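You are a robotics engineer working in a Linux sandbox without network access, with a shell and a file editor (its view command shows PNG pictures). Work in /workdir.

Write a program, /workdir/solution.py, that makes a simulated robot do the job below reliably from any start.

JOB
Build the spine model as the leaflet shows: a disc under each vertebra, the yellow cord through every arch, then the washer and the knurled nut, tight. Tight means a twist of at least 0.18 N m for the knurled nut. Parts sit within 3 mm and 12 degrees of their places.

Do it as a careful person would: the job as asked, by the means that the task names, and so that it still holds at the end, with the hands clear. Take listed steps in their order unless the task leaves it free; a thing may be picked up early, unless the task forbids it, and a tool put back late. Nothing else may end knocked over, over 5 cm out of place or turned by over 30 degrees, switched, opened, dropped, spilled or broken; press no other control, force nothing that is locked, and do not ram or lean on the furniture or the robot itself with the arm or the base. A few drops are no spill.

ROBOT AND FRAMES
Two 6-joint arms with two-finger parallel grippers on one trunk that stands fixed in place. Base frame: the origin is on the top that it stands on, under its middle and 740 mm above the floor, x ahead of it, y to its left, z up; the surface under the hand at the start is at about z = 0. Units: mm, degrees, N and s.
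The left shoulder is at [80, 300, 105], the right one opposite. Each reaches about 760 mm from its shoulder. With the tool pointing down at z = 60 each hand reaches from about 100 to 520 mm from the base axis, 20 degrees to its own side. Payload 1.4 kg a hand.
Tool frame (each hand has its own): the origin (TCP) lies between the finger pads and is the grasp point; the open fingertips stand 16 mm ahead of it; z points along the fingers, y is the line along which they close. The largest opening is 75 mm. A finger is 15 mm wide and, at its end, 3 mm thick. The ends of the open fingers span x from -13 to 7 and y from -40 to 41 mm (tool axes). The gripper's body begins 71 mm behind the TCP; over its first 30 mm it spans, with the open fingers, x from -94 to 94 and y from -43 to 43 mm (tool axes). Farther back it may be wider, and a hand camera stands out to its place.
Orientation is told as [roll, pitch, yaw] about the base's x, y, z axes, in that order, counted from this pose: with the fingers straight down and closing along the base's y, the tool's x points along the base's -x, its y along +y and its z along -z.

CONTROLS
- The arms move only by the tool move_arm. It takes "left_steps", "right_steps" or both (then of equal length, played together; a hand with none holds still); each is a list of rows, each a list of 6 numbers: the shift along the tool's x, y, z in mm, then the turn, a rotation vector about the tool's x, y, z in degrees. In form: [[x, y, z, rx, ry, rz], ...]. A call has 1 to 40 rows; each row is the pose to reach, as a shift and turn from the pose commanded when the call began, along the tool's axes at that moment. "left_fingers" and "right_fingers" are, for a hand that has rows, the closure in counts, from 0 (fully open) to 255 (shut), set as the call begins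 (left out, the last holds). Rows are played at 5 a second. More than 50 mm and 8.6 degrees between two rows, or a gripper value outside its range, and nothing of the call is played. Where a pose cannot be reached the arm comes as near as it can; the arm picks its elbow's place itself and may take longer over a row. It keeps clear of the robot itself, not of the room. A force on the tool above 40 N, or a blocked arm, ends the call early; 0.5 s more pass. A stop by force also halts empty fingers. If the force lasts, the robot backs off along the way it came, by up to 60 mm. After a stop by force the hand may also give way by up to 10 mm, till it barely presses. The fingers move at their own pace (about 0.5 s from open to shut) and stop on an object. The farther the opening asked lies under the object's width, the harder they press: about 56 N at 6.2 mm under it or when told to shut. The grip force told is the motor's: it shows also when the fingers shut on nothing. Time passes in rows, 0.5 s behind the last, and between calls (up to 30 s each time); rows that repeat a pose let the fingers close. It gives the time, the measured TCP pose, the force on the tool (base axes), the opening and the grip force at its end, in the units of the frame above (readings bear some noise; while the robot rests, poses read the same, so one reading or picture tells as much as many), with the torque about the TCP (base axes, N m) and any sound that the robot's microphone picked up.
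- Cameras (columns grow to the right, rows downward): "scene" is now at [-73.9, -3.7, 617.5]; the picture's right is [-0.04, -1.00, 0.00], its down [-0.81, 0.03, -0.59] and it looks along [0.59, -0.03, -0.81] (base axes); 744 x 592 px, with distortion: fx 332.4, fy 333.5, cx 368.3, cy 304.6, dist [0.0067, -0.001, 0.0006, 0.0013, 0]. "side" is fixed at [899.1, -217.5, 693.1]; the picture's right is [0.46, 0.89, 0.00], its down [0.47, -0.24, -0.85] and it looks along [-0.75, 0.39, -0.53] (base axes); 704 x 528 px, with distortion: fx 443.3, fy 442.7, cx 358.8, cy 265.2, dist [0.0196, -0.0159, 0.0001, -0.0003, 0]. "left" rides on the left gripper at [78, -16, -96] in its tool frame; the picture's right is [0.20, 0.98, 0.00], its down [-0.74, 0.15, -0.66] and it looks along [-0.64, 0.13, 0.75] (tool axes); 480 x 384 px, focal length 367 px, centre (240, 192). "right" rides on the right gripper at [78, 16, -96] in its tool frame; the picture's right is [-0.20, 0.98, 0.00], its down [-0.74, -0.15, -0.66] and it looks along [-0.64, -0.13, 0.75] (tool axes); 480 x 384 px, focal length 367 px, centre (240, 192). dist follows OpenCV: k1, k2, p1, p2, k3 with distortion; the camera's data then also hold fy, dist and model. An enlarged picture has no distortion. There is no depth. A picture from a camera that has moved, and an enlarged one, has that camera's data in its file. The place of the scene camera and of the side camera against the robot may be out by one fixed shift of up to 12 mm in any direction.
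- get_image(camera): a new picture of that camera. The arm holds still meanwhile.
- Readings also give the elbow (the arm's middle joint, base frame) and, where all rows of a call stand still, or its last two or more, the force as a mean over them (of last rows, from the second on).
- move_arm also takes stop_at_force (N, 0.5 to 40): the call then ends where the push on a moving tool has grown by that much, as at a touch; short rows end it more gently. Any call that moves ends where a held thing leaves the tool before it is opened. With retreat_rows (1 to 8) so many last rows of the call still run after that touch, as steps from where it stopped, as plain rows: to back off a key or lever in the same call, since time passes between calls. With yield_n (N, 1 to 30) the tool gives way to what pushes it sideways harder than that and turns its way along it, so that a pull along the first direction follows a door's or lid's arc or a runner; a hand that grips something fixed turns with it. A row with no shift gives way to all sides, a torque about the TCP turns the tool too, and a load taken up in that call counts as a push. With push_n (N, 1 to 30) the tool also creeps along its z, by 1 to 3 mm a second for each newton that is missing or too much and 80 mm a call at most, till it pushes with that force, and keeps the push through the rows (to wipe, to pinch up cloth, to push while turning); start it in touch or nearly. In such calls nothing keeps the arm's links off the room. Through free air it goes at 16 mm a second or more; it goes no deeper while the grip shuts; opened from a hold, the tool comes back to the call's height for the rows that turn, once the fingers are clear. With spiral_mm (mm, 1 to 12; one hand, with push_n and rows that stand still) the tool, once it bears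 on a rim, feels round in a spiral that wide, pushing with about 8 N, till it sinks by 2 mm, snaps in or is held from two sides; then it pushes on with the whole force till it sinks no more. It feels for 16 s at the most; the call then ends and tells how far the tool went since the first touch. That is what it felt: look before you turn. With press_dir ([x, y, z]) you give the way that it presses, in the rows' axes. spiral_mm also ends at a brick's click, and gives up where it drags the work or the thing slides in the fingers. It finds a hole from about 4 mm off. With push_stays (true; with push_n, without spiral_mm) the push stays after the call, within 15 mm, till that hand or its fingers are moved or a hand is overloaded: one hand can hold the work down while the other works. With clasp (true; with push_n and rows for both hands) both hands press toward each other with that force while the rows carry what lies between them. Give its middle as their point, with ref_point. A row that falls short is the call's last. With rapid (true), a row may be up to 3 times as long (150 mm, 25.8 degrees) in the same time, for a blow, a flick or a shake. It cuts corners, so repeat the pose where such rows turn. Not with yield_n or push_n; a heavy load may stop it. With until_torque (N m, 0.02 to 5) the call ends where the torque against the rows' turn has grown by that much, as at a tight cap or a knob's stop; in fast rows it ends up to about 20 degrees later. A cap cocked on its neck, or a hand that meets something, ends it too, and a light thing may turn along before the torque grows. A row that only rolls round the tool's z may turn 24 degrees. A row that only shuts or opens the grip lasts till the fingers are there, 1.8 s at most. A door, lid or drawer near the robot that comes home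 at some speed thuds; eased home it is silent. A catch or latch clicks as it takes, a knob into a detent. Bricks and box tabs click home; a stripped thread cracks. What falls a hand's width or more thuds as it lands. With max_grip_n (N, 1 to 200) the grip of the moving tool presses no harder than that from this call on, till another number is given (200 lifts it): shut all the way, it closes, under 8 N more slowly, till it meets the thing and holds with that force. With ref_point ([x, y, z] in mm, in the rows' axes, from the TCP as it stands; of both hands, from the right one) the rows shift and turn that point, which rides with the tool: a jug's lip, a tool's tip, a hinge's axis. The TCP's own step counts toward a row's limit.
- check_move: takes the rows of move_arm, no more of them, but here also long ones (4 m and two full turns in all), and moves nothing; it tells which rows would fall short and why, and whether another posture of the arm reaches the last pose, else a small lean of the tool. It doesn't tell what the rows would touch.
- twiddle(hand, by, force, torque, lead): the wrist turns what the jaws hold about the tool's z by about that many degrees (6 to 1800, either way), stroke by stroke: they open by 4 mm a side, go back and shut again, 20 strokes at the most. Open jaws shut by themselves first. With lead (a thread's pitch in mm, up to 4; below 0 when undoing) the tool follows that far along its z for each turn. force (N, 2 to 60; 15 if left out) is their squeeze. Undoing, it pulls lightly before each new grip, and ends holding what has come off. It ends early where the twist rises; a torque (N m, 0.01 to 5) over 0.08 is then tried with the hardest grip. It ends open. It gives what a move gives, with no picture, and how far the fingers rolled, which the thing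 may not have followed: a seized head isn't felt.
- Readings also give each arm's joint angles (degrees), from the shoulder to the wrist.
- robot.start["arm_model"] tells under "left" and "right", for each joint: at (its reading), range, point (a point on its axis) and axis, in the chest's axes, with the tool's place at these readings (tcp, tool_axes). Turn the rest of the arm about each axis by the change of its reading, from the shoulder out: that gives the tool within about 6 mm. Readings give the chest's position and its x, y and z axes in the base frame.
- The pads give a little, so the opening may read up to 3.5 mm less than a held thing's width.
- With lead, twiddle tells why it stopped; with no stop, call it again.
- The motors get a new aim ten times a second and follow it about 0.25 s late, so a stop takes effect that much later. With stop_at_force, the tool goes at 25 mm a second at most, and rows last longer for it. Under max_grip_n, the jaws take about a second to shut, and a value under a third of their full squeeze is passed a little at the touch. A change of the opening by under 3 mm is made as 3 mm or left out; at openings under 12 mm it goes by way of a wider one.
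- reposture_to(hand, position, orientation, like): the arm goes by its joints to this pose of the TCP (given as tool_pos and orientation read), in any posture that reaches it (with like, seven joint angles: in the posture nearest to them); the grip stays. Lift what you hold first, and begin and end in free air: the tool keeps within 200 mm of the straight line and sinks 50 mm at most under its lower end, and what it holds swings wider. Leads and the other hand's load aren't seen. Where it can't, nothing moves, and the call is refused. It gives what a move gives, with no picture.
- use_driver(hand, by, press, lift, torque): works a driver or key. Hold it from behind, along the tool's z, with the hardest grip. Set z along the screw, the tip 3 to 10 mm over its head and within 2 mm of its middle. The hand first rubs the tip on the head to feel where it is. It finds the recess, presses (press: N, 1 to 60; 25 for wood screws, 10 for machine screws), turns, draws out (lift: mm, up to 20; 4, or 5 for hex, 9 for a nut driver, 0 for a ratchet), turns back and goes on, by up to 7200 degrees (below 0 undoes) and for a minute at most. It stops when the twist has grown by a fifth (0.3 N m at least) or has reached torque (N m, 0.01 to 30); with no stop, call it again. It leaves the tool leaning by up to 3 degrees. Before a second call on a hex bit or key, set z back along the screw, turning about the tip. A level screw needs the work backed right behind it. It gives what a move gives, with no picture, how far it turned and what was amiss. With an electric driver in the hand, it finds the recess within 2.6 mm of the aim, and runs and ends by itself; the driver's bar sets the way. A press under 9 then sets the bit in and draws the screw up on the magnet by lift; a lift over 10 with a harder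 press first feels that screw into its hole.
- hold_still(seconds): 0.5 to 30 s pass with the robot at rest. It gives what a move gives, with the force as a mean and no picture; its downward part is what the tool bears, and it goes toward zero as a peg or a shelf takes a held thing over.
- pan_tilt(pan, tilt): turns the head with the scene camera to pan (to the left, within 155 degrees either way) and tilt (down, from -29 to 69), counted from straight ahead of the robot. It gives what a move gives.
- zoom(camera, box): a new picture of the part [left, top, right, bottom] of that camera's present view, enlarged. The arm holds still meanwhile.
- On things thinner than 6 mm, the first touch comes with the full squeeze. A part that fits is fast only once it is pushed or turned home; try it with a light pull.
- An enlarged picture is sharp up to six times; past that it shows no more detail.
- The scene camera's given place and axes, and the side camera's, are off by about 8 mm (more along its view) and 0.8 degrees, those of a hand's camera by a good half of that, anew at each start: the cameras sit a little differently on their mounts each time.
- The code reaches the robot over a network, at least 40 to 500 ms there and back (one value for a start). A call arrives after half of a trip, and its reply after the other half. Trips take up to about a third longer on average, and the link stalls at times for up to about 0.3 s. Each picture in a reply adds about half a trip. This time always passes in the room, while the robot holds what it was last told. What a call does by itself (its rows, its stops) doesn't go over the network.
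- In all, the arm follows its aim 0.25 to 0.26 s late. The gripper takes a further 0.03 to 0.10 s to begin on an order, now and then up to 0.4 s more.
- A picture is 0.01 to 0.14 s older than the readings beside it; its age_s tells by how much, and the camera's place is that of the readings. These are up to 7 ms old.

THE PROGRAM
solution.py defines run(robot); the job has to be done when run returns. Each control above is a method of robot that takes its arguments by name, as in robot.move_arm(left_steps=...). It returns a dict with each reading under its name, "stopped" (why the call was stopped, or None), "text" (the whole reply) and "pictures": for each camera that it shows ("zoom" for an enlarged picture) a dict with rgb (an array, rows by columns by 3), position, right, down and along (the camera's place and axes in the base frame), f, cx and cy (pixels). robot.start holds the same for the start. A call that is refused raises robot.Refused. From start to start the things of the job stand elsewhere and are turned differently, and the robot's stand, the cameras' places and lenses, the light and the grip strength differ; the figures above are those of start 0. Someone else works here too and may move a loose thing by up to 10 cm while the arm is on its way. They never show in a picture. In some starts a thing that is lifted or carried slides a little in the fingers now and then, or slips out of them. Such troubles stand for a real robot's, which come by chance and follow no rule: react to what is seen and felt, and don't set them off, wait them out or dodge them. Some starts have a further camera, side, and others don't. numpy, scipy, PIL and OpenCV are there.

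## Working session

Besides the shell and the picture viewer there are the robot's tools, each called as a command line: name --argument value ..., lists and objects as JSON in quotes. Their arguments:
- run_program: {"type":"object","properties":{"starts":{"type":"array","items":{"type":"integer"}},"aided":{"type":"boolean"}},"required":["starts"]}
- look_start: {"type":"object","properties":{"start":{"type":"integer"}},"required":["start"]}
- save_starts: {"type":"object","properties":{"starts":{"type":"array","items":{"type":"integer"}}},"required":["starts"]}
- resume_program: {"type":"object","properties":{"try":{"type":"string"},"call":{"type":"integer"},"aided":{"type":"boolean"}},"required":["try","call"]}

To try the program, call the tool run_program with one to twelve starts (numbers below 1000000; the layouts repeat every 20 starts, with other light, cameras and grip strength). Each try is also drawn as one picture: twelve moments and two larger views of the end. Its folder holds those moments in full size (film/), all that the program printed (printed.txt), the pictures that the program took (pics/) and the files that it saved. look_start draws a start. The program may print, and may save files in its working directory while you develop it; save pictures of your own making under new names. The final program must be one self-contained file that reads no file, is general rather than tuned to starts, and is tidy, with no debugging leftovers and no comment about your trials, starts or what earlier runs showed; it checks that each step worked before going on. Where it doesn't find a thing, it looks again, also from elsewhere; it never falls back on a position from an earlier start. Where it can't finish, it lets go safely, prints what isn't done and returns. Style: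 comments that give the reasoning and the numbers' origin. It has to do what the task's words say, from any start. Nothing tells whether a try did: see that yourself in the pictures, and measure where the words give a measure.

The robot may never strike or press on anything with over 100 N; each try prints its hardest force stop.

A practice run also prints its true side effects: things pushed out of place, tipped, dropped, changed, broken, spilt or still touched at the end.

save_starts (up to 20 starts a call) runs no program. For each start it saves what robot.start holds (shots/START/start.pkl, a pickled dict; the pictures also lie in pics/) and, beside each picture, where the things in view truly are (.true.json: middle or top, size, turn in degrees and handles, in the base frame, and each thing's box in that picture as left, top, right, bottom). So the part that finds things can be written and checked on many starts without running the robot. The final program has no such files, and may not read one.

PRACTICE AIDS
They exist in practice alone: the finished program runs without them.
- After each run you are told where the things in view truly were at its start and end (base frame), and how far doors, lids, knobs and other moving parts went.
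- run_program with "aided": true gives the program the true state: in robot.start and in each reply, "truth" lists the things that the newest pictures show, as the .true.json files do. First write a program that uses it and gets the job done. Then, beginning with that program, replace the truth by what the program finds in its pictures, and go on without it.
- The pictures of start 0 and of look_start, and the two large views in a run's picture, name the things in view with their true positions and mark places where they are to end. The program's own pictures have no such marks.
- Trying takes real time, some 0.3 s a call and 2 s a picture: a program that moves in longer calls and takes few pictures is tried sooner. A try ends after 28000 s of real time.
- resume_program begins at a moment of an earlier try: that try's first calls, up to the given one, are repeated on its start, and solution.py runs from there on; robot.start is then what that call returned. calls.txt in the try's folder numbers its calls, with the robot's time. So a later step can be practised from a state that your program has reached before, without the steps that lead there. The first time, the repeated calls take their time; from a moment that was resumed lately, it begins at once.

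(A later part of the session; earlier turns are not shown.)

```bash
cd /workdir && cat src/70_bench.py; cat kintest.py kt py sm.py dev.py harness.py build.py x_full.py x_stack.py
```

```text
# --------------------------------------------------------------- the bench

class Bench:
    """What is known of the table, and the looking and travelling that keeps it known."""

    def __init__(self, robot):
        self.link = Link(robot)
        self.arms = [Arm(self.link, name) for name in ('left', 'right')]
        self.scene = Camera(self.link, 'scene')
        self.eyes = {arm: Camera(self.link, arm.name, arm) for arm in self.arms}
        self.mat = self.leaflet = self.equipment = self.stand = None
        self.base = None                # the stand's base plate as the scene camera sees it
        self.loose, self.stack = [], []

    def other(self, arm):
        return self.arms[arm is self.arms[0]]

    def things(self, arm, but=()):
        """All that this arm has to keep clear of, but for some parts or shapes."""
        things = [(POST, np.eye(4)), (CLOTH, self.mat), (EQUIPMENT, self.equipment),
                  (LEAFLET, self.leaflet @ rigid(turn=(0, LEAFLET_LEAN, 0)))]
        things += [(shape, self.stand) for shape in (ROD, CORD, PEDESTAL) if shape not in but]
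        things += [(part.kind.shape, part.pose) for part in self.loose + self.stack if part not in but]
        other = self.other(arm)
        return things if other in but else things + [other]

    def screens(self, but=()):
        """Centres and radii of balls that stand for what may hide something from a camera."""
        balls = [(centres[0], radii) for centres, radii in (arm_balls(arm, arm.q[None]) for arm in self.arms)]
        things = [(shape, self.stand) for shape in (ROD, CORD, PEDESTAL) if shape not in but]
        things += [(part.kind.shape, part.pose) for part in self.loose + self.stack if part not in but]
        balls += [(apply(pose, shape.balls[:, :3]), shape.balls[:, 3]) for shape, pose in things]
        return np.vstack([centres for centres, _ in balls]), np.concatenate([radii for _, radii in balls])

    def rest(self, arm):
        """A posture swung outward and high, clear of the mat and of the scene camera's view of it."""
        azimuth = 55 * arm.side
        return arm.ik(hand_pose(arm.points[0] * [1, 1, 0] + 230 * level(azimuth) + 260 * UP, 45, azimuth))[0]

    def make_way(self, arm, postures, margin=10.0):
        """Send the other arm to rest if it is near these postures of this one."""
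        other = self.other(arm)
        if arms_apart(arm, postures, other, other.q, load=arm.load).min() < margin:
            other.follow(find_way(other, self.rest(other), self.things(other)))

    def go(self, arm, posture, margin=14.0):
        """Travel to a posture by a free way."""
        self.make_way(arm, posture[None])
        if np.abs(posture - arm.q).max() > 0.5:
            arm.follow(find_way(arm, posture, self.things(arm), margin), 120 if arm.load else 170)

    def vantages(self, arm, point, wishes, margin=20.0, but=()):
        """Those postures that are free and from which the hand's camera sees a point.

        A wish is (distance, tilt, azimuth, dip); dip is the angle by which the point is to
        appear under the fingertips.
        """
        eye = self.eyes[arm].local[:3, 3]
        poses = []
        for distance, tilt, azimuth, dip in wishes:
            ray = apply(rigid(turn=(0, dip, 0)), unit([FINGER_EDGE, 0, 16] - eye))
            poses.append(hand_pose(point, tilt, azimuth) @ rigid(-eye - distance * ray))
        postures, room = arm.ik(np.array(poses))
        postures = postures[room > 4]
        if len(postures):
            postures = postures[clearance(arm, postures, self.things(arm, but), load=arm.load) >= margin]
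        return postures

    def get_ready(self):
        """Raise and swing out both arms, find everything on the table, and calibrate on it."""
        for arm in self.arms:
            if self.stand is None and arm.pose[2, 3] < 150:
                arm.slide(hand_pose(arm.pose[:3, 3] + [-20, 0, 70], 25, 0))
            arm.follow(find_way(arm, self.rest(arm), [] if self.stand is None else self.things(arm)))
        plan = self.overview()
        self.find_surroundings(plan)
        fit, base = self.find_base(plan, 0)
        view = self.scene.look(base[:3, 3] + 200 * UP, 90)
        ways = [base @ rigid(turn=yaw * UP) @ rigid((-BASE_BEHIND, 0, -BASE_TOP / 2)) for yaw in (0, 90, 180, 270)]
        fits = [find_cord_tip(view, apply(stand, CORD_TIP), 10, 1.5)[1] for stand in ways]
        log('base', fit, base[:3, 3], 'cord', np.array(fits))
        if min(fit, max(fits)) < 0.25:
            raise Trouble('the stand is not to be seen')
        self.stand = ways[np.argmax(fits)]
        self.loose = []
        self.calibrate(self.survey(plan), view)
        self.find_surroundings(plan)
        self.base = self.find_base(plan, bearing(self.stand[:3, 0]))[1]

    def find_surroundings(self, plan):
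        mat = rounded(MAT_HALF, 12), (-2, 1, 1)
        score, rough = find_plate(plan, (330, 10, MAT_TOP), *mat, range(-25, 26), 130, 0.4)
        if score < 0.25:
            raise Trouble('the mat is not to be seen')
        self.mat = find_plate(plan, rough[:3, 3], *mat, bearing(rough[:3, 0]) + np.arange(-0.6, 0.7, 0.3), 4, 0.8)[1]
        behind = self.mat @ rigid((MAT_HALF[0] + 30, 0, -MAT_TOP))
        self.leaflet = find_leaflet(self.scene.look(apply(behind, [20, -160, 40]), 130), behind)
        self.equipment = find_equipment(plan, self.mat)
        log('mat', score, self.mat[:3, 3], bearing(self.mat[:3, 0]), apply(np.linalg.inv(self.mat), [self.leaflet[:3, 3], self.equipment[:3, 3]]).ravel())

    def find_base(self, plan, yaw):
        """Fit and pose of the stand's square base plate, turned by about this yaw."""
        plate = np.vstack([rounded([BASE_HALF] * 2, 20) + side * BASE_TOP / 2 * UP for side in (-1, 1)]), NUT.tone
        rough = find_plate(plan, apply(self.mat, BASE_TOP / 2 * UP), *plate, yaw + np.arange(-45, 45, 3), 200, 0.6)[1]
        return find_plate(plan, rough[:3, 3], *plate, bearing(rough[:3, 0]) + np.arange(-3, 3.1, 0.5), 5, 1.2)

    def move_stand(self, motion):
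        self.stand = motion @ self.stand
        for part in self.stack:
            part.pose = motion @ part.pose

    def ground(self, points, margin=0.0):
        """The height of table, mat or base plate under points; the margin widens the upper ones."""
        on_base = np.abs(apply(np.linalg.inv(self.stand), points) - [BASE_BEHIND, 0, 0])[..., :2].max(axis=-1)
        return MAT_TOP * (inside_mat(self.mat, points) > -margin) + BASE_TOP * (on_base < BASE_HALF + margin)

    def resting(self, sighting):
        """The sighted part at the height at which it can rest."""
        part, balls = sighting.part, sighting.kind.shape.balls
        above_lowest = part.top[2] - (apply(part.pose, balls[:, :3])[:, 2] - balls[:, 3]).min()
        for height in (MAT_TOP + BASE_TOP, MAT_TOP, 0):
            part = sighting.at_height(height + above_lowest)
            # A level part that overlaps an edge lies on top of it; a leaning one has its low side down below.
            if self.ground(part.place, part.kind.radius - 5 if part.slope < 5 else -25) >= height:
                return part

    def overview(self):
        """Six enlargements by the scene camera that cover all that the arms can reach ahead."""
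        return Plan([self.scene.look([x, y, MAT_TOP], 150) for x in (250, 520) for y in (-240, 20, 280)])

    def survey(self, plan):
        """Look in a plan for the parts that are neither stacked nor known; gives the new sightings."""
        found = {}
        for kind in VERTEBRAE + [DISC, NUT, WASHER]:
            placed = self.loose + self.stack + [arm.load[0] for arm in self.arms if arm.load]
            missing = ORDER.count(kind) - sum(part.kind is kind for part in placed)
            taken = np.array([part.place for part in self.loose] + [self.stand[:3, 3]])
            tops = candidates(plan, kind, self.mat, self.leaflet) if missing else []
            tops = [top for top in tops if np.linalg.norm((taken - top)[:, :2], axis=1).min() > 26 and top[0] > 130
                    and EQUIPMENT.distance(apply(np.linalg.inv(self.equipment), [top]))[0] > -5]
            sightings = []
            for top in tops[:missing + 3]:
                sighting = Sighting(plan.view_of(top), Part(kind, np.eye(4)).with_top(top), 8, 1.2, self.screens())
                if kind in VERTEBRAE:
                    find_yaw(sighting)
                if sighting.convinces(0.15):
                    find_attitude([sighting], sighting.score < 0.55 or inside_mat(self.mat, top) < 25)
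                show(kind.name + ('+' if sighting.convinces() else '-'), sighting)
                # Edge-on, a flat part would fit any straight line.
                if sighting.convinces() and sighting.part.pose[:3, 2] @ sighting.patch.axes[2] < -0.3:
                    sightings.append(sighting)
                if sum(sighting.score > 0.62 for sighting in sightings) == missing:
                    break
            for sighting in sorted(sightings, key=lambda s: -s.score)[:missing]:
                self.loose.append(self.resting(sighting))
                found[self.loose[-1]] = sighting
                log('found', kind.name, sighting.score, self.loose[-1].place, self.loose[-1].yaw, self.loose[-1].slope)
        return found

    def review(self):
        """Rest both arms, forget the parts that are no longer where they were, and seek them anew."""
        for arm in self.arms:
            self.go(arm, self.rest(arm))
        plan = self.overview()
        fit, base = self.find_base(plan, bearing(self.base[:3, 0]))
        motion = base @ np.linalg.inv(self.base)
        log('base', fit, (base - self.base)[:3, 3], turn_of(motion)[2])
        # The plate's place and turn repeat to within 1 mm and 1 degree.
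        if fit > 0.4 and max(np.linalg.norm((base - self.base)[:3, 3]), abs(turn_of(motion)[2])) > 2.5:
            self.base = base
            self.move_stand(motion)
        for part in list(self.loose):
            sighting = Sighting(plan.view_of(part.top), part, 5, 1.2, self.screens([part]))
            if sighting.shown > 0.7 and not sighting.convinces():
                show('gone ' + part.kind.name, sighting)
                self.loose.remove(part)
        self.survey(plan)

    def search(self, kind):
        """Seek a missing part, if need be with the hands' cameras, which see behind the stand and the arms."""
        self.review()
        behind = apply(np.linalg.inv(self.mat), self.stand[:3, 3]) * [0, 1, 0] + [120, 0, 0]
        for x, y in ((None, None), (0, 130), (-170, 60), (100, 250), (-100, 280)):
            for arm in self.arms:
                if any(part.kind is kind for part in self.loose):
                    return
                point = apply(self.mat, behind if x is None else [x, y * arm.side, 0])
                wishes = [(distance, tilt, bearing(point - arm.points[0]) - swing * arm.side, 15)
                          for swing in (25, 0) for distance in (280, 240) for tilt in (5, 20, 35)]
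                for posture in self.vantages(arm, point, wishes, but=[self.other(arm)])[:1]:
                    self.go(arm, posture)
                    self.survey(Plan([self.eyes[arm].look()]))

    def calibrate(self, sightings, cord_view):
        """Look at the parts and the stand from many postures, and fit arms and cameras to that."""
        fit = Calibration([self.scene, *self.eyes.values()])
        marks = {part: Landmark(part.top, (15, 15, 0.3 if inside_mat(self.mat, part.place) > 25 else 6))
                 for part in sightings}
        cord = Landmark(apply(self.stand, CORD_TIP), (15, 15, 1.0))
        for part, sighting in sightings.items():
            fit.sights.append((sighting.patch.view, fit.across(sighting.patch, sighting.shift), marks[part], 0))
        from_scene = list(fit.sights)

        def measure(view, screens, reach, scale):
            screens = apply(view.pose, screens[0]), screens[1]
            for part, mark in marks.items():
                if view.camera.arm and view.border(mark.place) > 8:
                    sighting = Sighting(view, part.with_top(mark.place), reach, scale, screens)
                    if sighting.shown > 0.75 and sighting.convinces():
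                        fit.note(sighting.patch, sighting.sharpen(1.0, [UP]).shift, mark)
            if view.border(cord.place) > 8:
                patch, score, shift = find_cord_tip(view, cord.place, reach, scale * 1.5, screens)
                if score > 0.55:
                    fit.note(patch, shift, cord)

        views = [(cord_view, (np.zeros((0, 3)), np.zeros(0)))]
        measure(*views[0], 10, 1.0)
        for arm in self.arms:
            for count, (point, wishes) in enumerate(self.calibration_looks(arm)):
                # Until a few looks are in, the hand may be 25 mm from where it is thought to be.
                margin = 35 if count < 3 else 22
                postures = self.vantages(arm, point, wishes, margin)
                if not len(postures):
                    log('no vantage', count)
                    continue
                self.go(arm, postures[0], margin)
                view = self.eyes[arm].look()
                if not any(tip[0].camera.arm is arm for tip in fit.fingertips):
                    self.measure_fingertips(arm, fit)
                centres, radii = arm_balls(arm, arm.q[None])
                views.append((view, (apply(np.linalg.inv(view.pose), centres[0]), radii)))
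                measure(*views[-1], 45 if count < 2 else 20, 0.8)
                fit.solve()
                log('cal', count, arm.pose[:3, 3], len(fit.sights), fit.stray, arm.offset, self.eyes[arm].mount)
            self.go(arm, self.rest(arm))
        # With all roughly right, every picture is measured anew and finely, now the rod too.
        fit.sights = from_scene
        for view, screens in views:
            measure(view, screens, 4, 2.0)
        fit.solve()
        near = self.stand[:3, 3] + cord.change * [1, 1, 0]
        cuts = [rod_patch(view, near, low, low + 50, 8, 2.5, (apply(view.pose, screens[0]), screens[1]))
                for view, screens in views[1:] for low in (SEAT + 10, ROD_TOP - 70)
                if view.border(near + np.outer([low, low + 50], UP)).min() > 10]
        rod = Landmark(near, (15, 15, 1.0))
        agreed = find_rod(cuts, near, 8) - near
        for patch, outline in cuts:
            expected = np.array([agreed @ patch.axes[0], 0])
            score, shift = patch.locate(outline + np.r_[expected, 0, 0, 0, 0], (1.6, 0))
            show('rod', patch, outline, expected + shift, score)
            if score > 0.5:
                fit.note(patch, expected + shift, rod, ways=1)
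        fit.solve()
        log('cal', len(fit.sights), fit.stray, *[(a.offset, self.eyes[a].mount) for a in self.arms], self.scene.mount)
        log('rod', rod.place, 'cord', cord.place - rod.place, bearing(cord.place - rod.place))
        if fit.stray > 4 or min(sum(sight[0].camera.arm is arm for sight in fit.sights) for arm in self.arms) < 12:
< truncated lines 258-276 >
...in (22, 75):
            arm.open_to(width)
            for side in (-1, 1):
                view = self.eyes[arm].look(apply(arm.pose, [4, side * width / 2, 10]), 22)
                patch, score, shift = find_fingertip(view, arm, side)
                if score > 0.4:
                    fit.note_fingertip(patch, shift)
        fit.solve()

"""planning only: python3 kintest.py 0 1 2 ..."""
import sys,time,dev
from dev import *
dev.quiet|={'lower','arrived','gripped','beside','stroke','tighten','fetch'}
def play(arm,path,trim=True,**o):
    if arm.room(np.array(path)).min()<0: print('  out of range',arm.name)
    arm.read=np.array(path[-1],float); arm.aim=arm.q; arm.command=arm.read
Arm.play=play
def fingers(arm,counts,rows=3,**o):
    w=np.interp(counts,[0,80,115,130,180,255],[75,51,41,37,22,0])
    if counts==255: w=arm.width if arm.load else 26 if len(J.stack)==12 else arm.width-12
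    arm.link.reply[arm.name+'_width']=w
Arm.fingers=fingers
Handler.look_at=lambda *a:None
Builder.sight_hole=lambda *a:np.zeros(3)
Builder.sight_side=lambda *a:None
Camera.look=lambda *a:None
class S:
    def __init__(s,part): s.part=part; s.score=1
Builder.sight_stacked=lambda s,v,p,r:S(p)
Finisher.sight_nut=lambda s,a,z:s.stack[-1].place
Finisher.tighten=lambda *a:.3
dev.quiet|={'steady','swing'}
dev.show=lambda *a:None
dev.quiet|={'seated','nut'}
def review(s):
    for arm in s.arms: s.go(arm,s.rest(arm))
Bench.review=review
cnt=[0]
def felt(s,arm,what):
    cnt[0]+=1; return cnt[0]*(10 if what=='force' else .05)
Finisher.felt=felt
MOUNTS=pickle.load(open('/workdir/mounts.pkl','rb'))
dev.quiet|={'mat'}
def make(n):
    J=Job(Fake(n)); v=View(J.scene,J.link.robot.start['pictures']['scene']); J.scene.mount[:],v.rgb=MOUNTS[n]
    J.scene.look=lambda *a:v
    J.find_surroundings(Plan([v]))
    t=next(t for t in truth(n) if t['name']=='spine stand')
    J.stand=rigid([*t['centre'][:2],MAT_TOP],(t['yaw']+90)*UP)@rigid((-BASE_BEHIND,0,0))
    J.loose=[Part(k,rigid(c-k.height/2*UP,yaw*UP)) for k,c,yaw,tilt in true_parts(n)]
    for arm in J.arms: arm.play([J.rest(arm)])
    return J
if __name__=='__main__':
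  for n in map(int,sys.argv[1:]):
    t=time.process_time(); J=make(n); print('== layout',n,'stand',J.stand[:2,3],'parts',len(J.loose))
    try: J.build(); J.withdraw()
    except Trouble as e: print('FAILED',e)
    print('cpu %.0f'%(time.process_time()-t),flush=True)
#!/bin/bash
export OMP_NUM_THREADS=1 OPENBLAS_NUM_THREADS=1
timeout 560 python3 kintest.py 0 1 2 3 4 5 6 7 8 9 > /tmp/k0.txt 2>&1 &
timeout 560 python3 kintest.py 10 11 12 13 14 15 16 17 18 19 > /tmp/k1.txt 2>&1; wait
cat /tmp/k0.txt /tmp/k1.txt | sed -E 's/^\[0\] //; s/ vertebra//; s/^(stage [a-z]+ [a-z]).*/\1/; s/ stand \[.*//' | uniq | tr '\n' ';' | sed 's/==/\n/g'
#!/bin/bash
# py 'code' : run with dev namespace
cd /workdir; python3 -c "from dev import *
$1"
"""sm.py RUNPREFIX : one line per run, a token per part"""
import sys,re,glob
for d in sorted(glob.glob(f'runs/{sys.argv[1]}*'),key=lambda d:int(d.split('start')[1])):
    out=[];it=0;lo=9;rod=9;strokes=0
    for l in open(d+'/out.txt'):
        m=re.match(r'\[(\d+) (\d+)s\] (\S+) ?(.*)',l)
        if not m: continue
        n,t,tag,rest=m.groups(); w=rest.replace(' vertebra','').split()
        if tag=='fetch': out.append(f'|{w[0][:3]}.{w[1][0]}'); it=0; lo=9
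        elif tag in('stage','shift'): out.append(f'{tag}:{w[0][:3]}')
        elif tag=='seen': lo=min(lo,float(w[1]))
        elif tag=='beside': it+=1
        elif tag=='seated': out.append(f'{it}x{lo*100:.0f}s{float(w[1])*100:.0f}'); it=0; lo=9
        elif tag in('TROUBLE','UNSURE','GAVE','Traceback'): out.append(f'<{n} {tag if tag!="TROUBLE" else ""}{re.sub(r"^the (.. )?|vertebra |the ","",rest)[:int(sys.argv[2]) if len(sys.argv)>2 else 24]}>')
        elif tag=='swing': out.append(f'[{n} {t}s swing {"".join(w)}]')
        elif tag=='stroke': strokes+=1; last=w
        elif tag=='cpu': out.append((f'{strokes} strokes, twist {last[-1]} ' if strokes else '')+f'end {t}s cpu {float(w[0]):.0f}')
    print(d[5:],' '.join(out),'\n')
"""offline helpers: import the modules in src as one namespace"""
import glob,pickle,json,numpy as np
np.set_printoptions(precision=2,suppress=True,linewidth=200)
for _f in sorted(glob.glob('/workdir/src/*.py')): exec(compile(open(_f).read(),_f,'exec'),globals())
class Fake:
    class Refused(Exception): pass
    def __init__(s,n): s.start=pickle.load(open(f'/workdir/shots/{n}/start.pkl','rb'))
def truth(n):
    T={}
    for f in sorted(glob.glob(f'/workdir/shots/{n}/pics/*.true.json')):
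        for t in json.load(open(f))['things']:
            if 'centre' in t: T[(t['name'],tuple(t['centre']))]=t
    return list(T.values())
import pickle as _pickle, os
from mont import mont
_state={'n':0,'clock':0,'shown':'/tmp/shown.pkl'}
exec(open('/workdir/show.py').read())
quiet={'trim','found','cal'}
def log(*a): a[0] in quiet or print('[%d]'%_state['n'],*['%.2f'%b if isinstance(b,(float,np.floating)) else b for b in a])
def stream(f):
    out=[]
    with open(f,'rb') as h:
        while True:
            try: out.append(pickle.load(h))
            except Exception: return out
def decode(r):
    r=dict(r); r['pictures']={k:{**p,'rgb':cv2.imdecode(p['rgb'],1)} for k,p in r['pictures'].items()}; return r
class End(BaseException): pass
class Replay:
    class Refused(Exception): pass
    def __init__(s,run):
        s.calls=stream(f'/workdir/runs/{run}/replay.pkl'); s.start=decode(s.calls[0][2]); s.i=0; _state['n']=0
    def __getattr__(s,name):
        def f(**kw):
            s.i+=1
            if s.i>=len(s.calls) or s.calls[s.i][0]!=name: raise End(s.i,name)
            if 'refused' in s.calls[s.i][2]: raise s.Refused(s.calls[s.i][2]['refused'])
            _state['n']+=1; return decode(s.calls[s.i][2])
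        return f
def fresh():
    if os.path.exists('/tmp/shown.pkl'): os.remove('/tmp/shown.pkl')
def sheet(f='/tmp/shown.pkl',sel=lambda n,t:True,cols=6,w=300,most=30):
    L=[cv2.imdecode(i,1) for n,t,i in stream(f) if sel(n,t)]; print(len(L),'shown'); mont(L[:most],'/tmp/a.png',cols,w)
def true_parts(n):
    out=[]
    for t in truth(n%20):
        k=next((k for k in ORDER if k.name in t['name']),None)
        if k is None: continue
        c=np.array(t['centre'],float)
        if k in VERTEBRAE: c-=26.5*level(t['yaw']+90)
        out.append((k,c,wrap(t['yaw']+90),t['tilt']))
    return out
def miss(n,part):
    m=(part.place+part.top)/2
    k,c,yaw,tilt=min((t for t in true_parts(n) if t[0] is part.kind),key=lambda t:np.linalg.norm(t[1]-m))
    return m-c,(wrap(part.yaw-yaw) if k in VERTEBRAE else 0),tilt

def load_state(run,call,robot=None):
    blob=dict(stream(f'/workdir/runs/{run}/states.pkl'))[call]
    return _thaw(blob,robot)
def checkpoint(job): pass
def at_call(run,call,src=None):
    """job as it was at a checkpoint, wired to the recorded replies that follow"""
    r=Replay(run); first=r.calls[0][1].get('first',0); r.i=call-first; _state['n']=call
    return load_state(src or run,call,r)
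def pics(run,calls,cols=3,w=480):
    C=stream(f'/workdir/runs/{run}/replay.pkl'); first=C[0][1].get('first',0); ims=[]
    for n in calls:
        if not 0<n-first<len(C) or 'refused' in C[n-first][2]: continue
        for p in decode(C[n-first][2])['pictures'].values():
            im=np.ascontiguousarray(p['rgb'][:,:,::-1] if p['down'][2]<0 else p['rgb'][::-1,::-1,::-1]); cv2.putText(im,str(n),(3,15),0,.55,(255,0,255),2); ims.append(im)
    print(len(ims),'pictures'); mont(ims,'/tmp/a.png',cols,w)

# ---- dev harness
import pickle as _pickle, time as _time, traceback as _tb
np.set_printoptions(precision=2, suppress=True, linewidth=220)
_out = open('out.txt', 'w')
_state = {'n': _RESUME[0] if _RESUME else 0, 'clock': 0}
def log(*a):
    _out.write('[%d %.0fs] ' % (_state['n'], _state['clock']) + ' '.join('%.2f' % b if isinstance(b, (float, np.floating)) else str(b) for b in a) + '\n'); _out.flush()
_T0 = _time.time()
class _Stop(BaseException): pass
class _Proxy:
    def __init__(s, robot):
        s.robot = robot; s.start = robot.start; s.Refused = robot.Refused
        s.file = open('replay.pkl', 'wb'); s.keep('start', {'first': _state['n']}, robot.start)
    def keep(s, name, kw, r):
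        r = dict(r); r['wall'] = _time.time() - _T0
        r['pictures'] = {k: {**p, 'rgb': cv2.imencode('.jpg', p['rgb'], [cv2.IMWRITE_JPEG_QUALITY, 97, cv2.IMWRITE_JPEG_SAMPLING_FACTOR, cv2.IMWRITE_JPEG_SAMPLING_FACTOR_444])[1]} for k, p in (r.get('pictures') or {}).items()}
        _pickle.dump((name, kw, r), s.file); s.file.flush()
    def __getattr__(s, name):
        def f(**kw):
            if _time.time() - _T0 > 60 * globals().get('MINUTES', 40): raise _Stop('real time is up')
            try: r = getattr(s.robot, name)(**kw)
            except s.robot.Refused as e:
                s.keep(name, kw, {'refused': str(e)}); raise
            _state['n'] += 1; _state['clock'] = r.get('clock', _state['clock']); s.keep(name, kw, r); return r
        return f
def checkpoint(job):
    with open('states.pkl', 'ab') as f: _pickle.dump((_state['n'], _freeze(job)), f)
    log('checkpoint')
_run = run
def run(robot):
    t = _time.process_time()
    try:
        if _RESUME:
            import base64
            resume(_thaw(base64.b64decode(_RESUME[1]), _Proxy(robot)))
        else: _run(_Proxy(robot))
    except Exception: log(_tb.format_exc()); print('CRASH')
    except _Stop as e: log('STOP', e); print('STOP', e)
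    log('cpu', _time.process_time() - t, 'wall', _time.time() - _T0)
"""python3 build.py [dev|final] [experiment.py] [run:call]: join src/*.py into solution.py; lines with log( are dev only"""
import sys,glob,re,pickle,base64
s=''.join(open(f).read() for f in sorted(glob.glob('/workdir/src/*.py')))
if sys.argv[1]=='final':
    s=''.join(l for l in s.splitlines(True) if not re.match(r'\s*(log|show|checkpoint)\(',l))
    s=s.rstrip()+'\n'
else:
    res=None
    s+='\ndef resume(job): job.build(); job.withdraw()\n'
    for f in sys.argv[2:]:
        if ':' in f:
            run,call=f.split(':'); h=open(f'/workdir/runs/{run}/states.pkl','rb')
            while not res:
                n,blob=pickle.load(h)
                if n==int(call): res=(n,base64.b64encode(blob).decode())
        else: s+='\n'+open(f).read()
    s+=f'\n_RESUME = {res!r}\n'+open('/workdir/show.py').read()+open('/workdir/harness.py').read()
compile(s,'solution.py','exec'); open('/workdir/solution.py','w').write(s); print(len(s.splitlines()),'lines')
MINUTES = 140
MINUTES = 50
_thread = Builder.thread
def _t(self, arm):
    if arm.load[0].kind is NUT:
        self.line_up(arm); checkpoint(self); raise _Stop('nut lined up')
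    return _thread(self, arm)
Builder.thread = _t
```

```bash
cd /workdir && ls runs | grep 035; for s in 60 73 74; do d=$(ls -d runs/035*start$s); echo == $d; grep -v -E ' (trim|seen|lower|beside|arrived|cal|look|gripped|checkpoint)' $d/out.txt | cut -c1-200 | (head -22; echo ...; tail -14); done
```

```text
035_start60
035_start61
035_start62
035_start64
035_start65
035_start67
035_start69
035_start70
035_start73
035_start74
035_start76
035_start78
== runs/035_start60
[13 15s] mat 0.68 [312.85  92.5    9.98] 5.00 [ 180.49  -20.08  -10.      0.   -318.      0.  ]
[14 15s] base 0.82 [297.44  92.37  15.96] cord [0.58 0.16 0.47 0.27]
[14 15s] found purple vertebra 0.74 [ 444.88 -145.47   10.  ] -178.50 0.00
[14 15s] found blue vertebra 0.78 [332.72 219.72  10.  ] -4.50 0.00
[14 15s] found green vertebra 0.76 [232.83 -55.28  10.  ] 10.50 0.00
[14 15s] found orange vertebra 0.79 [201.68 293.81  10.  ] -1.50 0.00
[14 15s] found red vertebra 0.81 [339.37 -24.88  10.  ] -1.50 0.00
[14 15s] found disc 0.91 [229.75 205.04  10.  ] 0.00 0.00
[14 15s] found disc 0.90 [ 226.85 -147.94   10.  ] 0.00 0.00
[14 15s] found disc 0.90 [324.45 319.19  10.  ] 0.00 0.00
[14 15s] found disc 0.86 [ 319.29 -171.66   10.  ] 0.00 0.00
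[14 15s] found disc 0.62 [530.58 351.9    0.  ] 0.00 0.00
[14 15s] found washer 0.77 [446.94 247.69  10.  ] 0.00 0.00
[30 67s] no vantage 5
[49 100s] no vantage 2
[64 135s] rod [279.52  75.13   9.95] cord [ 30.23   2.02 216.47] 3.82
[65 135s] mat 0.69 [305.86  77.19   9.97] 4.30 [ 181.51  -24.83  -10.      0.   -325.      0.  ]
[65 135s] fetch disc left 3.99 [224.08 190.96  10.25] az 10.00 above 16.56
[92 191s] seated disc 0.55 [-1.94 -0.64  1.85] [0.   0.   0.32]
[92 191s] stage purple vertebra right [ 436.86 -167.66    8.94] -178.50 -> [436.76 -63.39   9.97] -42.88 grip [ 0.  0. -1.] 0.00
[106 224s] fetch purple vertebra right -0.80 [436.52 -62.42   9.97] az 25.00 above 17.17
[134 276s] seated purple vertebra 0.51 [-1.83  0.72  2.51] [ 0.    0.   -1.75]
...
== runs/035_start73
[13 14s] mat 0.63 [371.92  14.34  10.06] 0.30 [ 187.95    9.38  -10.      0.   -306.      0.  ]
[14 14s] base 0.59 [357.44  15.95  16.04] cord [0.85 0.28 0.45 0.29]
[14 14s] found purple vertebra 0.73 [ 439.5  -202.21   10.  ] 10.50 0.00
[14 14s] found blue vertebra 0.77 [402.52 141.99  10.  ] -10.50 0.00
[14 14s] found green vertebra 0.74 [ 276.77 -128.96   10.  ] 6.00 0.00
[14 14s] found orange vertebra 0.77 [265.75 282.18  10.  ] -58.50 0.00
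[14 14s] found red vertebra 0.79 [ 388.45 -108.15   10.  ] -6.00 0.00
[14 14s] found disc 0.92 [279.73 117.74  10.  ] 0.00 0.00
[14 14s] found disc 0.90 [ 291.34 -223.78   10.  ] 0.00 0.00
[14 14s] found disc 0.87 [ 366.71 -256.85   10.  ] 0.00 0.00
[14 14s] found disc 0.79 [380.11 288.74   9.52] -0.00 30.00
[14 14s] found disc 0.59 [642.42 288.39   0.  ] 0.00 0.00
[14 14s] found nut 0.82 [510.6  -60.31  10.  ] 0.00 0.00
[14 14s] found washer 0.77 [488.64  91.23  10.  ] 0.00 0.00
[68 120s] rod [325.32  21.5   10.01] cord [ 30.12   1.71 216.05] 3.25
[69 120s] mat 0.68 [349.6   23.94  10.03] 2.40 [ 183.9    11.87  -10.      0.   -303.      0.  ]
[69 120s] fetch disc right 3.61 [ 283.09 -215.54   10.4 ] az -20.00 above 16.56
[100 174s] seated disc 0.54 [-1.85  2.08  0.89] [ 0.    0.   -0.17]
[100 174s] fetch purple vertebra right 2.20 [ 427.7  -187.74    9.54] az 15.00 above 16.76
[127 213s] seated purple vertebra 0.55 [-1.33  1.85  0.36] [ 0.    0.   -0.46]
[127 213s] fetch disc left 3.48 [256.34 120.59  10.57] az -70.00 above 16.56
[154 252s] seated disc 0.61 [-0.56 -1.25  1.2 ] [0.   0.   2.12]
...
== runs/035_start74
[13 14s] mat 0.43 [326.5    3.85  10.  ] -0.60 [ 195.31   -0.44  -10.      0.   -305.      0.  ]
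[14 14s] base 0.42 [312.27   7.75  15.98] cord [0.71 0.44 0.51 0.32]
[14 14s] found purple vertebra 0.62 [ 397.69 -211.36   10.  ] 9.00 0.00
[14 14s] found blue vertebra 0.68 [368.78 139.99  10.  ] -10.50 0.00
[14 14s] found green vertebra 0.68 [ 233.   -134.44   10.  ] 4.50 0.00
[14 14s] found orange vertebra 0.79 [226.57 293.71   6.23] 34.26 15.81
[14 14s] found red vertebra 0.71 [ 347.87 -115.18   10.  ] -7.50 0.00
[14 14s] found disc 0.91 [264.98 162.76  10.  ] 0.00 0.00
[14 14s] found disc 0.91 [ 211.09 -242.21   10.  ] 0.00 0.00
[14 14s] found disc 0.90 [ 308.73 -227.49   10.  ] 0.00 0.00
[14 14s] found disc 0.89 [459.24 257.82  10.  ] 0.00 0.00
[14 14s] found disc 0.87 [360.75 282.28  10.  ] 0.00 0.00
[14 14s] found washer 0.64 [510.42 293.32   0.  ] 0.00 0.00
[24 44s] no vantage 2
[30 57s] no vantage 6
[47 83s] no vantage 2
[53 96s] no vantage 6
[60 111s] rod [315.5   10.46   9.97] cord [ 30.21  -0.48 216.23] -0.92
[61 111s] mat 0.72 [343.4   10.24  10.02] -0.30 [ 180.8    -1.92  -10.      0.   -304.      0.  ]
[61 111s] fetch disc right 3.98 [ 228.43 -236.56   11.44] az -40.00 above 16.56
[88 163s] seated disc 0.63 [-1.26  2.15  0.63] [0.   0.   0.21]
[88 163s] fetch purple vertebra right 2.43 [ 408.16 -205.02    9.8 ] az 15.00 above 16.76
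...
```

```bash
cd /workdir && d=$(ls -d runs/035*start65); grep -v -E ' (seen|lower|beside|arrived|cal|look|gripped)' $d/out.txt | cut -c1-260 | tail -32
```

```text
[449 853s] checkpoint
[451 858s] trim right [ 56.41 -25.9  145.13  12.72  89.94   0.18] [ 1. -1.  1. -1.  1.  1.] [-0.27 -1.39  0.1   0.27 -0.39 -0.42] [-0.23 -1.    0.86  0.17  0.05 -0.17]
[452 860s] trim right [ 55.69 -17.94 144.56   5.21  90.51  -0.49] [-1.  1. -1. -1.  1. -1.] [-0.47 -0.5  -1.38  0.86 -0.91 -0.96] [ 0.5  -0.27 -0.15  0.59 -0.51  0.5 ]
[453 862s] trim right [ 55.92 -15.85 147.22   0.89  89.36  -0.37] [ 1.  1.  1. -1. -1.  1.] [ 0.25 -0.75  0.12  0.75 -0.98  0.21] [ 0.27 -0.26  0.06 -0.06  0.63  0.38]
[462 878s] TROUBLE the right arm stopped: right hand out of reach, approached as far as the arm can
[462 878s] checkpoint
[463 883s] trim left [-55.21 -32.81 104.    63.6   89.69  -0.52] [-1. -1.  1. -1. -1. -1.] [-0.11 -0.2   0.64 -0.86 -0.27  0.06] [ 0.22  0.13  0.38 -0.3   0.31  0.52]
[464 888s] trim right [-55.26 -34.41 103.65  65.1   89.36  -0.43] [-1. -1. -1.  1. -1. -1.] [-0.13  0.11 -0.62  0.46 -0.36 -0.41] [ 0.27  1.71  0.73 -1.79  0.63  0.44]
[470 888s] base 0.68 [-0.12 -0.13 -0.  ] -0.00
[472 898s] trim right [ 56.44 -26.41 146.55  12.5   89.66   0.4 ] [ 1.  1.  1. -1.  1.  1.] [ 0.19  0.26  0.15 -0.4   0.37  0.15] [-0.25 -0.49 -0.55  0.39  0.33 -0.39]
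[473 899s] trim right [ 56.02 -18.12 143.97   6.37  90.28  -0.1 ] [-1.  1. -1. -1.  1. -1.] [-0.11  0.17 -0.52 -0.97  0.08 -0.54] [ 0.17 -0.09  0.44 -0.57 -0.29  0.11]
[474 901s] trim right [ 56.25 -16.26 147.01   0.82  90.2   -0.1 ] [ 1.  1.  1. -1. -1.  1.] [ 0.15  0.32  0.62 -0.92 -0.59  0.33] [-0.07  0.15  0.27  0.01 -0.2   0.11]
[483 917s] TROUBLE the right arm stopped: right hand out of reach, approached as far as the arm can
[483 917s] checkpoint
[484 918s] trim left [-54.75 -32.46 104.36  63.39  90.4    0.68] [ 1.  1.  1. -1.  1.  1.] [ 0.21  0.26  0.65 -0.94  0.25  0.25] [-0.24 -0.23  0.02 -0.08 -0.4  -0.67]
[485 923s] trim right [-54.62 -32.69 105.02  62.64  90.69   0.92] [-1. -1. -1.  1.  1.  1.] [-0.51 -0.14 -1.07  0.93 -0.62 -0.64] [-0.37  0.   -0.63  0.66 -0.7  -0.91]
[491 923s] base 0.68 [-0.16 -0.13 -0.  ] -0.00
[493 933s] trim right [ 55.41 -26.89 145.4   13.39  88.31  -1.48] [ 1.  1.  1. -1. -1. -1.] [ 0.63  0.3   0.7  -0.99  0.55  0.23] [ 0.77 -0.01  0.6  -0.49  1.69  1.49]
[494 935s] trim right [ 56.75 -18.11 144.36   5.46  90.58   0.28] [ 1.  1. -1. -1.  1.  1.] [ 0.06  0.21 -0.66 -0.65  0.24  0.33] [-0.56 -0.09  0.05  0.34 -0.59 -0.28]
[495 936s] trim right [ 56.   -16.18 147.36   0.81  90.58   0.28] [-1.  1.  1. -1. -1. -1.] [-0.22  0.29  0.62 -0.66 -0.45 -0.2 ] [ 0.18  0.07 -0.08  0.02 -0.59 -0.28]
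[504 952s] TROUBLE the right arm stopped: right hand out of reach, approached as far as the arm can
[504 952s] checkpoint
[505 954s] trim left [-55.17 -32.49 104.38  63.33  89.55  -0.16] [-1. -1.  1. -1. -1. -1.] [ 0.06 -0.41  0.65 -0.94  0.02 -0.2 ] [ 0.18 -0.2   0.   -0.02  0.45  0.17]
[506 958s] trim right [-54.55 -33.16 104.79  63.47  91.39   1.44] [-1. -1. -1.  1.  1.  1.] [-0.67  0.31 -1.09  0.78 -1.46 -1.19] [-0.45  0.47 -0.4  -0.16 -1.39 -1.44]
[512 958s] base 0.68 [-0.17 -0.13 -0.  ] -0.00
[514 968s] trim right [ 55.24 -26.27 145.27  13.21  87.78  -1.83] [ 1.  1.  1. -1. -1. -1.] [ 0.7  -0.08  1.03 -1.07  0.71  0.58] [ 0.95 -0.62  0.73 -0.32  2.22  1.84]
[515 970s] trim right [ 56.56 -18.49 144.12   5.94  90.2    0.  ] [ 1.  1. -1. -1.  1.  1.] [ 0.31  0.21 -0.31 -1.21  0.55  0.64] [-0.38  0.29  0.29 -0.14 -0.21  0.01]
[516 972s] trim right [ 56.54 -16.27 147.82   0.44  90.39   0.43] [-1.  1.  1. -1. -1.  1.] [-0.61  0.34  0.54 -0.8  -0.17  0.21] [-0.36  0.16 -0.53  0.39 -0.4  -0.42]
[525 988s] TROUBLE the right arm stopped: right hand out of reach, approached as far as the arm can
[525 988s] GAVE UP the right arm stopped: right hand out of reach, approached as far as the arm can
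[526 993s] trim right [-55.11 -32.44 104.29  63.63  90.6    0.72] [-1. -1. -1.  1. -1. -1.] [-0.49 -0.06 -0.5   0.49 -0.75 -0.71] [ 0.12 -0.25  0.09 -0.32 -0.6  -0.71]
[526 993s] cpu 69.30 wall 2050.49
```

```bash
cd /workdir && for s in 60 73 74; do d=$(ls -d runs/035*start$s); echo == $d; grep -v -E ' (trim|seen|lower|beside|cal|checkpoint)' $d/out.txt | cut -c1-200 | tail -26; done
```

```text
== runs/035_start60
[283 550s] stage orange vertebra left [197.47 282.49  10.15] -1.50 -> [230.28 282.1    9.97] 63.92 grip [-0.42  0.   -0.91] 0.00
[286 556s] look orange vertebra 0.62 [195.51 280.67  12.51] [-1.97 -1.82  2.36] -2.53 0.00
[289 561s] arrived [-0.54  1.04 -0.02]
[290 564s] gripped 44.40 45.20 21.30 [-0.76  1.51 -1.17]
[297 580s] fetch orange vertebra left 3.97 [229.97 281.24   9.97] az -15.00 above 16.76
[300 585s] look orange vertebra 0.67 [229.95 284.5   11.29] [-0.03  3.27  1.32] -1.67 0.00
[303 591s] arrived [ 0.06  0.29 -0.18]
[304 594s] gripped 43.40 44.68 22.80 [ 1.64  1.15 -0.22]
[325 637s] seated orange vertebra 0.61 [-0.23  0.27  1.06] [0. 0. 1.]
[325 637s] TROUBLE no hand can get at the disc
[333 648s] base 0.71 [-0.3  -0.07 -0.  ] -0.00
[333 648s] TROUBLE no hand can get at the disc
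[341 656s] base 0.71 [-0.3  -0.07 -0.  ] -0.00
[341 656s] TROUBLE no hand can get at the disc
[348 664s] base 0.72 [-0.3  -0.07 -0.  ] -0.00
[348 664s] TROUBLE no hand can get at the disc
[354 664s] base 0.71 [-0.29 -0.07 -0.  ] -0.00
[354 664s] TROUBLE no hand can get at the disc
[360 664s] base 0.72 [-0.27 -0.07 -0.  ] -0.00
[360 664s] TROUBLE no hand can get at the disc
[366 664s] base 0.72 [-0.3  -0.07 -0.  ] -0.00
[366 664s] TROUBLE no hand can get at the disc
[372 664s] base 0.72 [-0.29 -0.06 -0.  ] -0.00
[372 664s] TROUBLE no hand can get at the disc
[372 664s] GAVE UP no hand can get at the disc
[372 664s] cpu 81.41 wall 1130.02
== runs/035_start73
[244 398s] look disc 0.68 [ 356.76 -242.73    9.96] [-1.    1.36 -0.18] -1.04 0.00
[247 402s] arrived [ 1.41 -0.14  2.11]
[249 406s] gripped 38.90 41.00 26.10 [ 2.45 -0.09 -1.81]
[269 435s] seated disc 0.53 [-0.91  0.5   0.31] [ 0.    0.   -0.84]
[269 435s] fetch orange vertebra left 3.44 [236.28 282.83  12.22] az -5.00 above 16.76
[272 440s] look orange vertebra 0.70 [235.95 279.14  12.54] [-0.32 -3.69  0.32] 3.28 0.00
[275 445s] arrived [ 0.61 -1.62  0.8 ]
[277 448s] gripped 44.30 45.14 25.30 [ 0.36 -2.    0.51]
[298 486s] seated orange vertebra 0.60 [2.4  0.25 0.65] [ 0.    0.   -0.31]
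[298 486s] TROUBLE no hand can get at the disc
[306 498s] base 0.79 [-0.1  -0.03 -0.  ] -0.50
[306 498s] TROUBLE no hand can get at the disc
[313 501s] base 0.79 [-0.12 -0.03 -0.  ] -0.50
[313 501s] TROUBLE no hand can get at the disc
[319 501s] base 0.79 [-0.11 -0.03 -0.  ] -0.50
[319 501s] TROUBLE no hand can get at the disc
[325 501s] base 0.79 [-0.11 -0.03 -0.  ] -0.50
[325 501s] TROUBLE no hand can get at the disc
[331 501s] base 0.79 [-0.11 -0.03 -0.  ] -0.50
[331 501s] TROUBLE no hand can get at the disc
[337 501s] base 0.79 [-0.12 -0.03 -0.  ] -0.50
[337 501s] TROUBLE no hand can get at the disc
[343 501s] base 0.79 [-0.11 -0.03 -0.  ] -0.50
[343 501s] TROUBLE no hand can get at the disc
[343 501s] GAVE UP no hand can get at the disc
[343 501s] cpu 68.30 wall 910.70
== runs/035_start74
[302 494s] look disc 0.66 [461.61 247.22   8.51] [ 1.42  0.06 -0.81] 0.50 0.00
[305 498s] arrived [ 1.   -0.43 -0.14]
[306 501s] gripped 36.90 41.00 22.70 [ 0.77 -0.46 -0.89]
[326 527s] seated disc 0.67 [-1.17  0.26 -0.76] [ 0.    0.   -0.25]
[326 527s] fetch red vertebra right 2.69 [ 358.7  -111.6     9.87] az 20.00 above 16.76
[329 531s] look red vertebra 0.75 [ 359.83 -109.29    9.25] [ 1.13  2.31 -0.63] 0.95 0.00
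[332 536s] arrived [-0.49  0.32 -0.71]
[333 538s] gripped 41.40 42.66 22.60 [ 0.1   0.77 -1.  ]
[354 573s] seated red vertebra 0.49 [-0.4  -0.41 -0.4 ] [ 0.    0.   -2.62]
[354 573s] TROUBLE no hand can get at the washer
[362 584s] base 0.64 [-0.17 -0.01 -0.  ] -0.00
[362 584s] TROUBLE no hand can get at the washer
[369 590s] base 0.64 [-0.19  0.01 -0.  ] -0.00
[369 590s] TROUBLE no hand can get at the washer
[375 590s] base 0.64 [-0.16  0.02 -0.  ] -0.00
[375 590s] TROUBLE no hand can get at the washer
[381 590s] base 0.64 [-0.17  0.01 -0.  ] -0.00
[381 590s] TROUBLE no hand can get at the washer
[387 590s] base 0.64 [-0.17  0.02 -0.  ] -0.00
[387 590s] TROUBLE no hand can get at the washer
[393 590s] base 0.64 [-0.18  0.02 -0.  ] -0.00
[393 590s] TROUBLE no hand can get at the washer
[399 590s] base 0.64 [-0.19  0.01 -0.  ] -0.00
[399 590s] TROUBLE no hand can get at the washer
[399 590s] GAVE UP no hand can get at the washer
[399 590s] cpu 81.57 wall 1048.29
```

```bash
cd /workdir && ./py '
C=stream("runs/035_start65/replay.pkl")
for n in range(452,463):
    name,kw,r=C[n]
    st=kw.get("right_steps")
    print(n,name,len(st) if st else "",np.array(st[-1]) if st else kw, "|", r.get("right_tool_pos"), r.get("right_joint angles"), r.get("right_force"), r.get("stopped"), [ (k,r[k]) for k in r if "reach" in k])
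J=load_state("035_start65",449,Replay("035_start65"))
a=J.arms[1]; print(a.range, a.offset, J.stand[:3,3])
'
```

```text
452 move_arm 4 [-12.1   -7.71  28.5    0.92  -0.17  -0.55] | [240.7, -56.4, 51.9] [53.2, -18.4, 0.0, 145.6, 8.8, 90.2, 2.0] [-2.2, -1.0, 0.0] None []
453 move_arm 4 [24.09 11.38 11.56 -2.3   1.66  0.64] | [234.1, -53.4, 35.0] [53.8, -16.3, 0.0, 148.3, 4.5, 88.8, 2.3] [-0.3, -1.1, 2.1] None []
454 hold_still  {'seconds': 0.5} | [234.1, -53.4, 35.0] [53.8, -16.3, 0.0, 148.3, 4.5, 88.8, 2.3] [-0.7, 0.2, 1.5] None []
455 hold_still  {'seconds': 0.5} | [234.1, -53.4, 35.0] [53.8, -16.3, 0.0, 148.3, 4.5, 88.8, 2.3] [0.4, -0.3, 0.7] None []
456 hold_still  {'seconds': 0.5} | [234.1, -53.4, 35.0] [53.8, -16.3, 0.0, 148.3, 4.5, 88.8, 2.3] [-0.5, 0.7, 1.7] None []
457 hold_still  {'seconds': 0.5} | [234.1, -53.4, 35.0] [53.8, -16.3, 0.0, 148.3, 4.5, 88.8, 2.3] [-0.8, -1.0, 1.7] None []
458 move_arm 7 [ 9.34 -3.24 10.2   1.2  -0.28  0.17] | [239.2, -45.9, 30.1] [54.1, -14.5, 0.0, 149.9, -1.3, 89.4, 2.9] [0.2, 0.0, 3.4] None []
459 move_arm 21 [ 78.25  -3.59 -19.24   0.86  17.59   0.25] | [236.1, -54.9, 28.2] [54.2, -15.3, 0.0, 149.2, 2.6, 90.5, 2.6] [0.4, 0.2, 11.2] None [('right hand out of reach, approached as far as the arm can', "row 19 (row 19: the arm would meet the robot's body; short by 4.0 mm and 1.0 degrees)")]
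460 reposture_to  {'hand': 'right', 'position': [236.12468166801608, -54.83246184515404, 28.1390892980603], 'orientation': [1.9855355998351303, -43.4073970533412, 50.604121419673824], 'like': [54.18981699575428, -15.341204351834161, 0.0, 149.23549890103098, 2.661429242814664, 90.47046603571766, 2.607900013263831]} | [235.6, -51.1, 30.8] [54.4, -15.5, 0.0, 149.3, 1.8, 90.2, 3.3] [0.5, 0.3, 0.9] None []
461 move_arm  {'left_steps': [[0, 0, 0, 0, 0, 0], [0, 0, 0, 0, 0, 0], [0, 0, 0, 0, 0, 0]], 'left_fingers': 97} | [236.0, -51.4, 30.8] [54.3, -15.5, 0.0, 149.3, 1.8, 90.2, 3.3] [-0.6, 0.3, 0.2] None []
462 move_arm 5 [-22.84   5.12 -44.45  -0.89  -1.52   0.16] | [224.9, -64.4, 70.7] [54.5, -24.9, 0.0, 145.1, 15.3, 89.7, 2.5] [1.4, 0.4, -1.1] None []
[[-148.  173.]
 [ -88.  118.]
 [   2.  175.]
 [ -88.   88.]
 [   2.  178.]
 [-118.  118.]] [ 2.29  0.56 -1.07 -3.69  0.44 -2.58] [277.07   8.47  10.  ]
```

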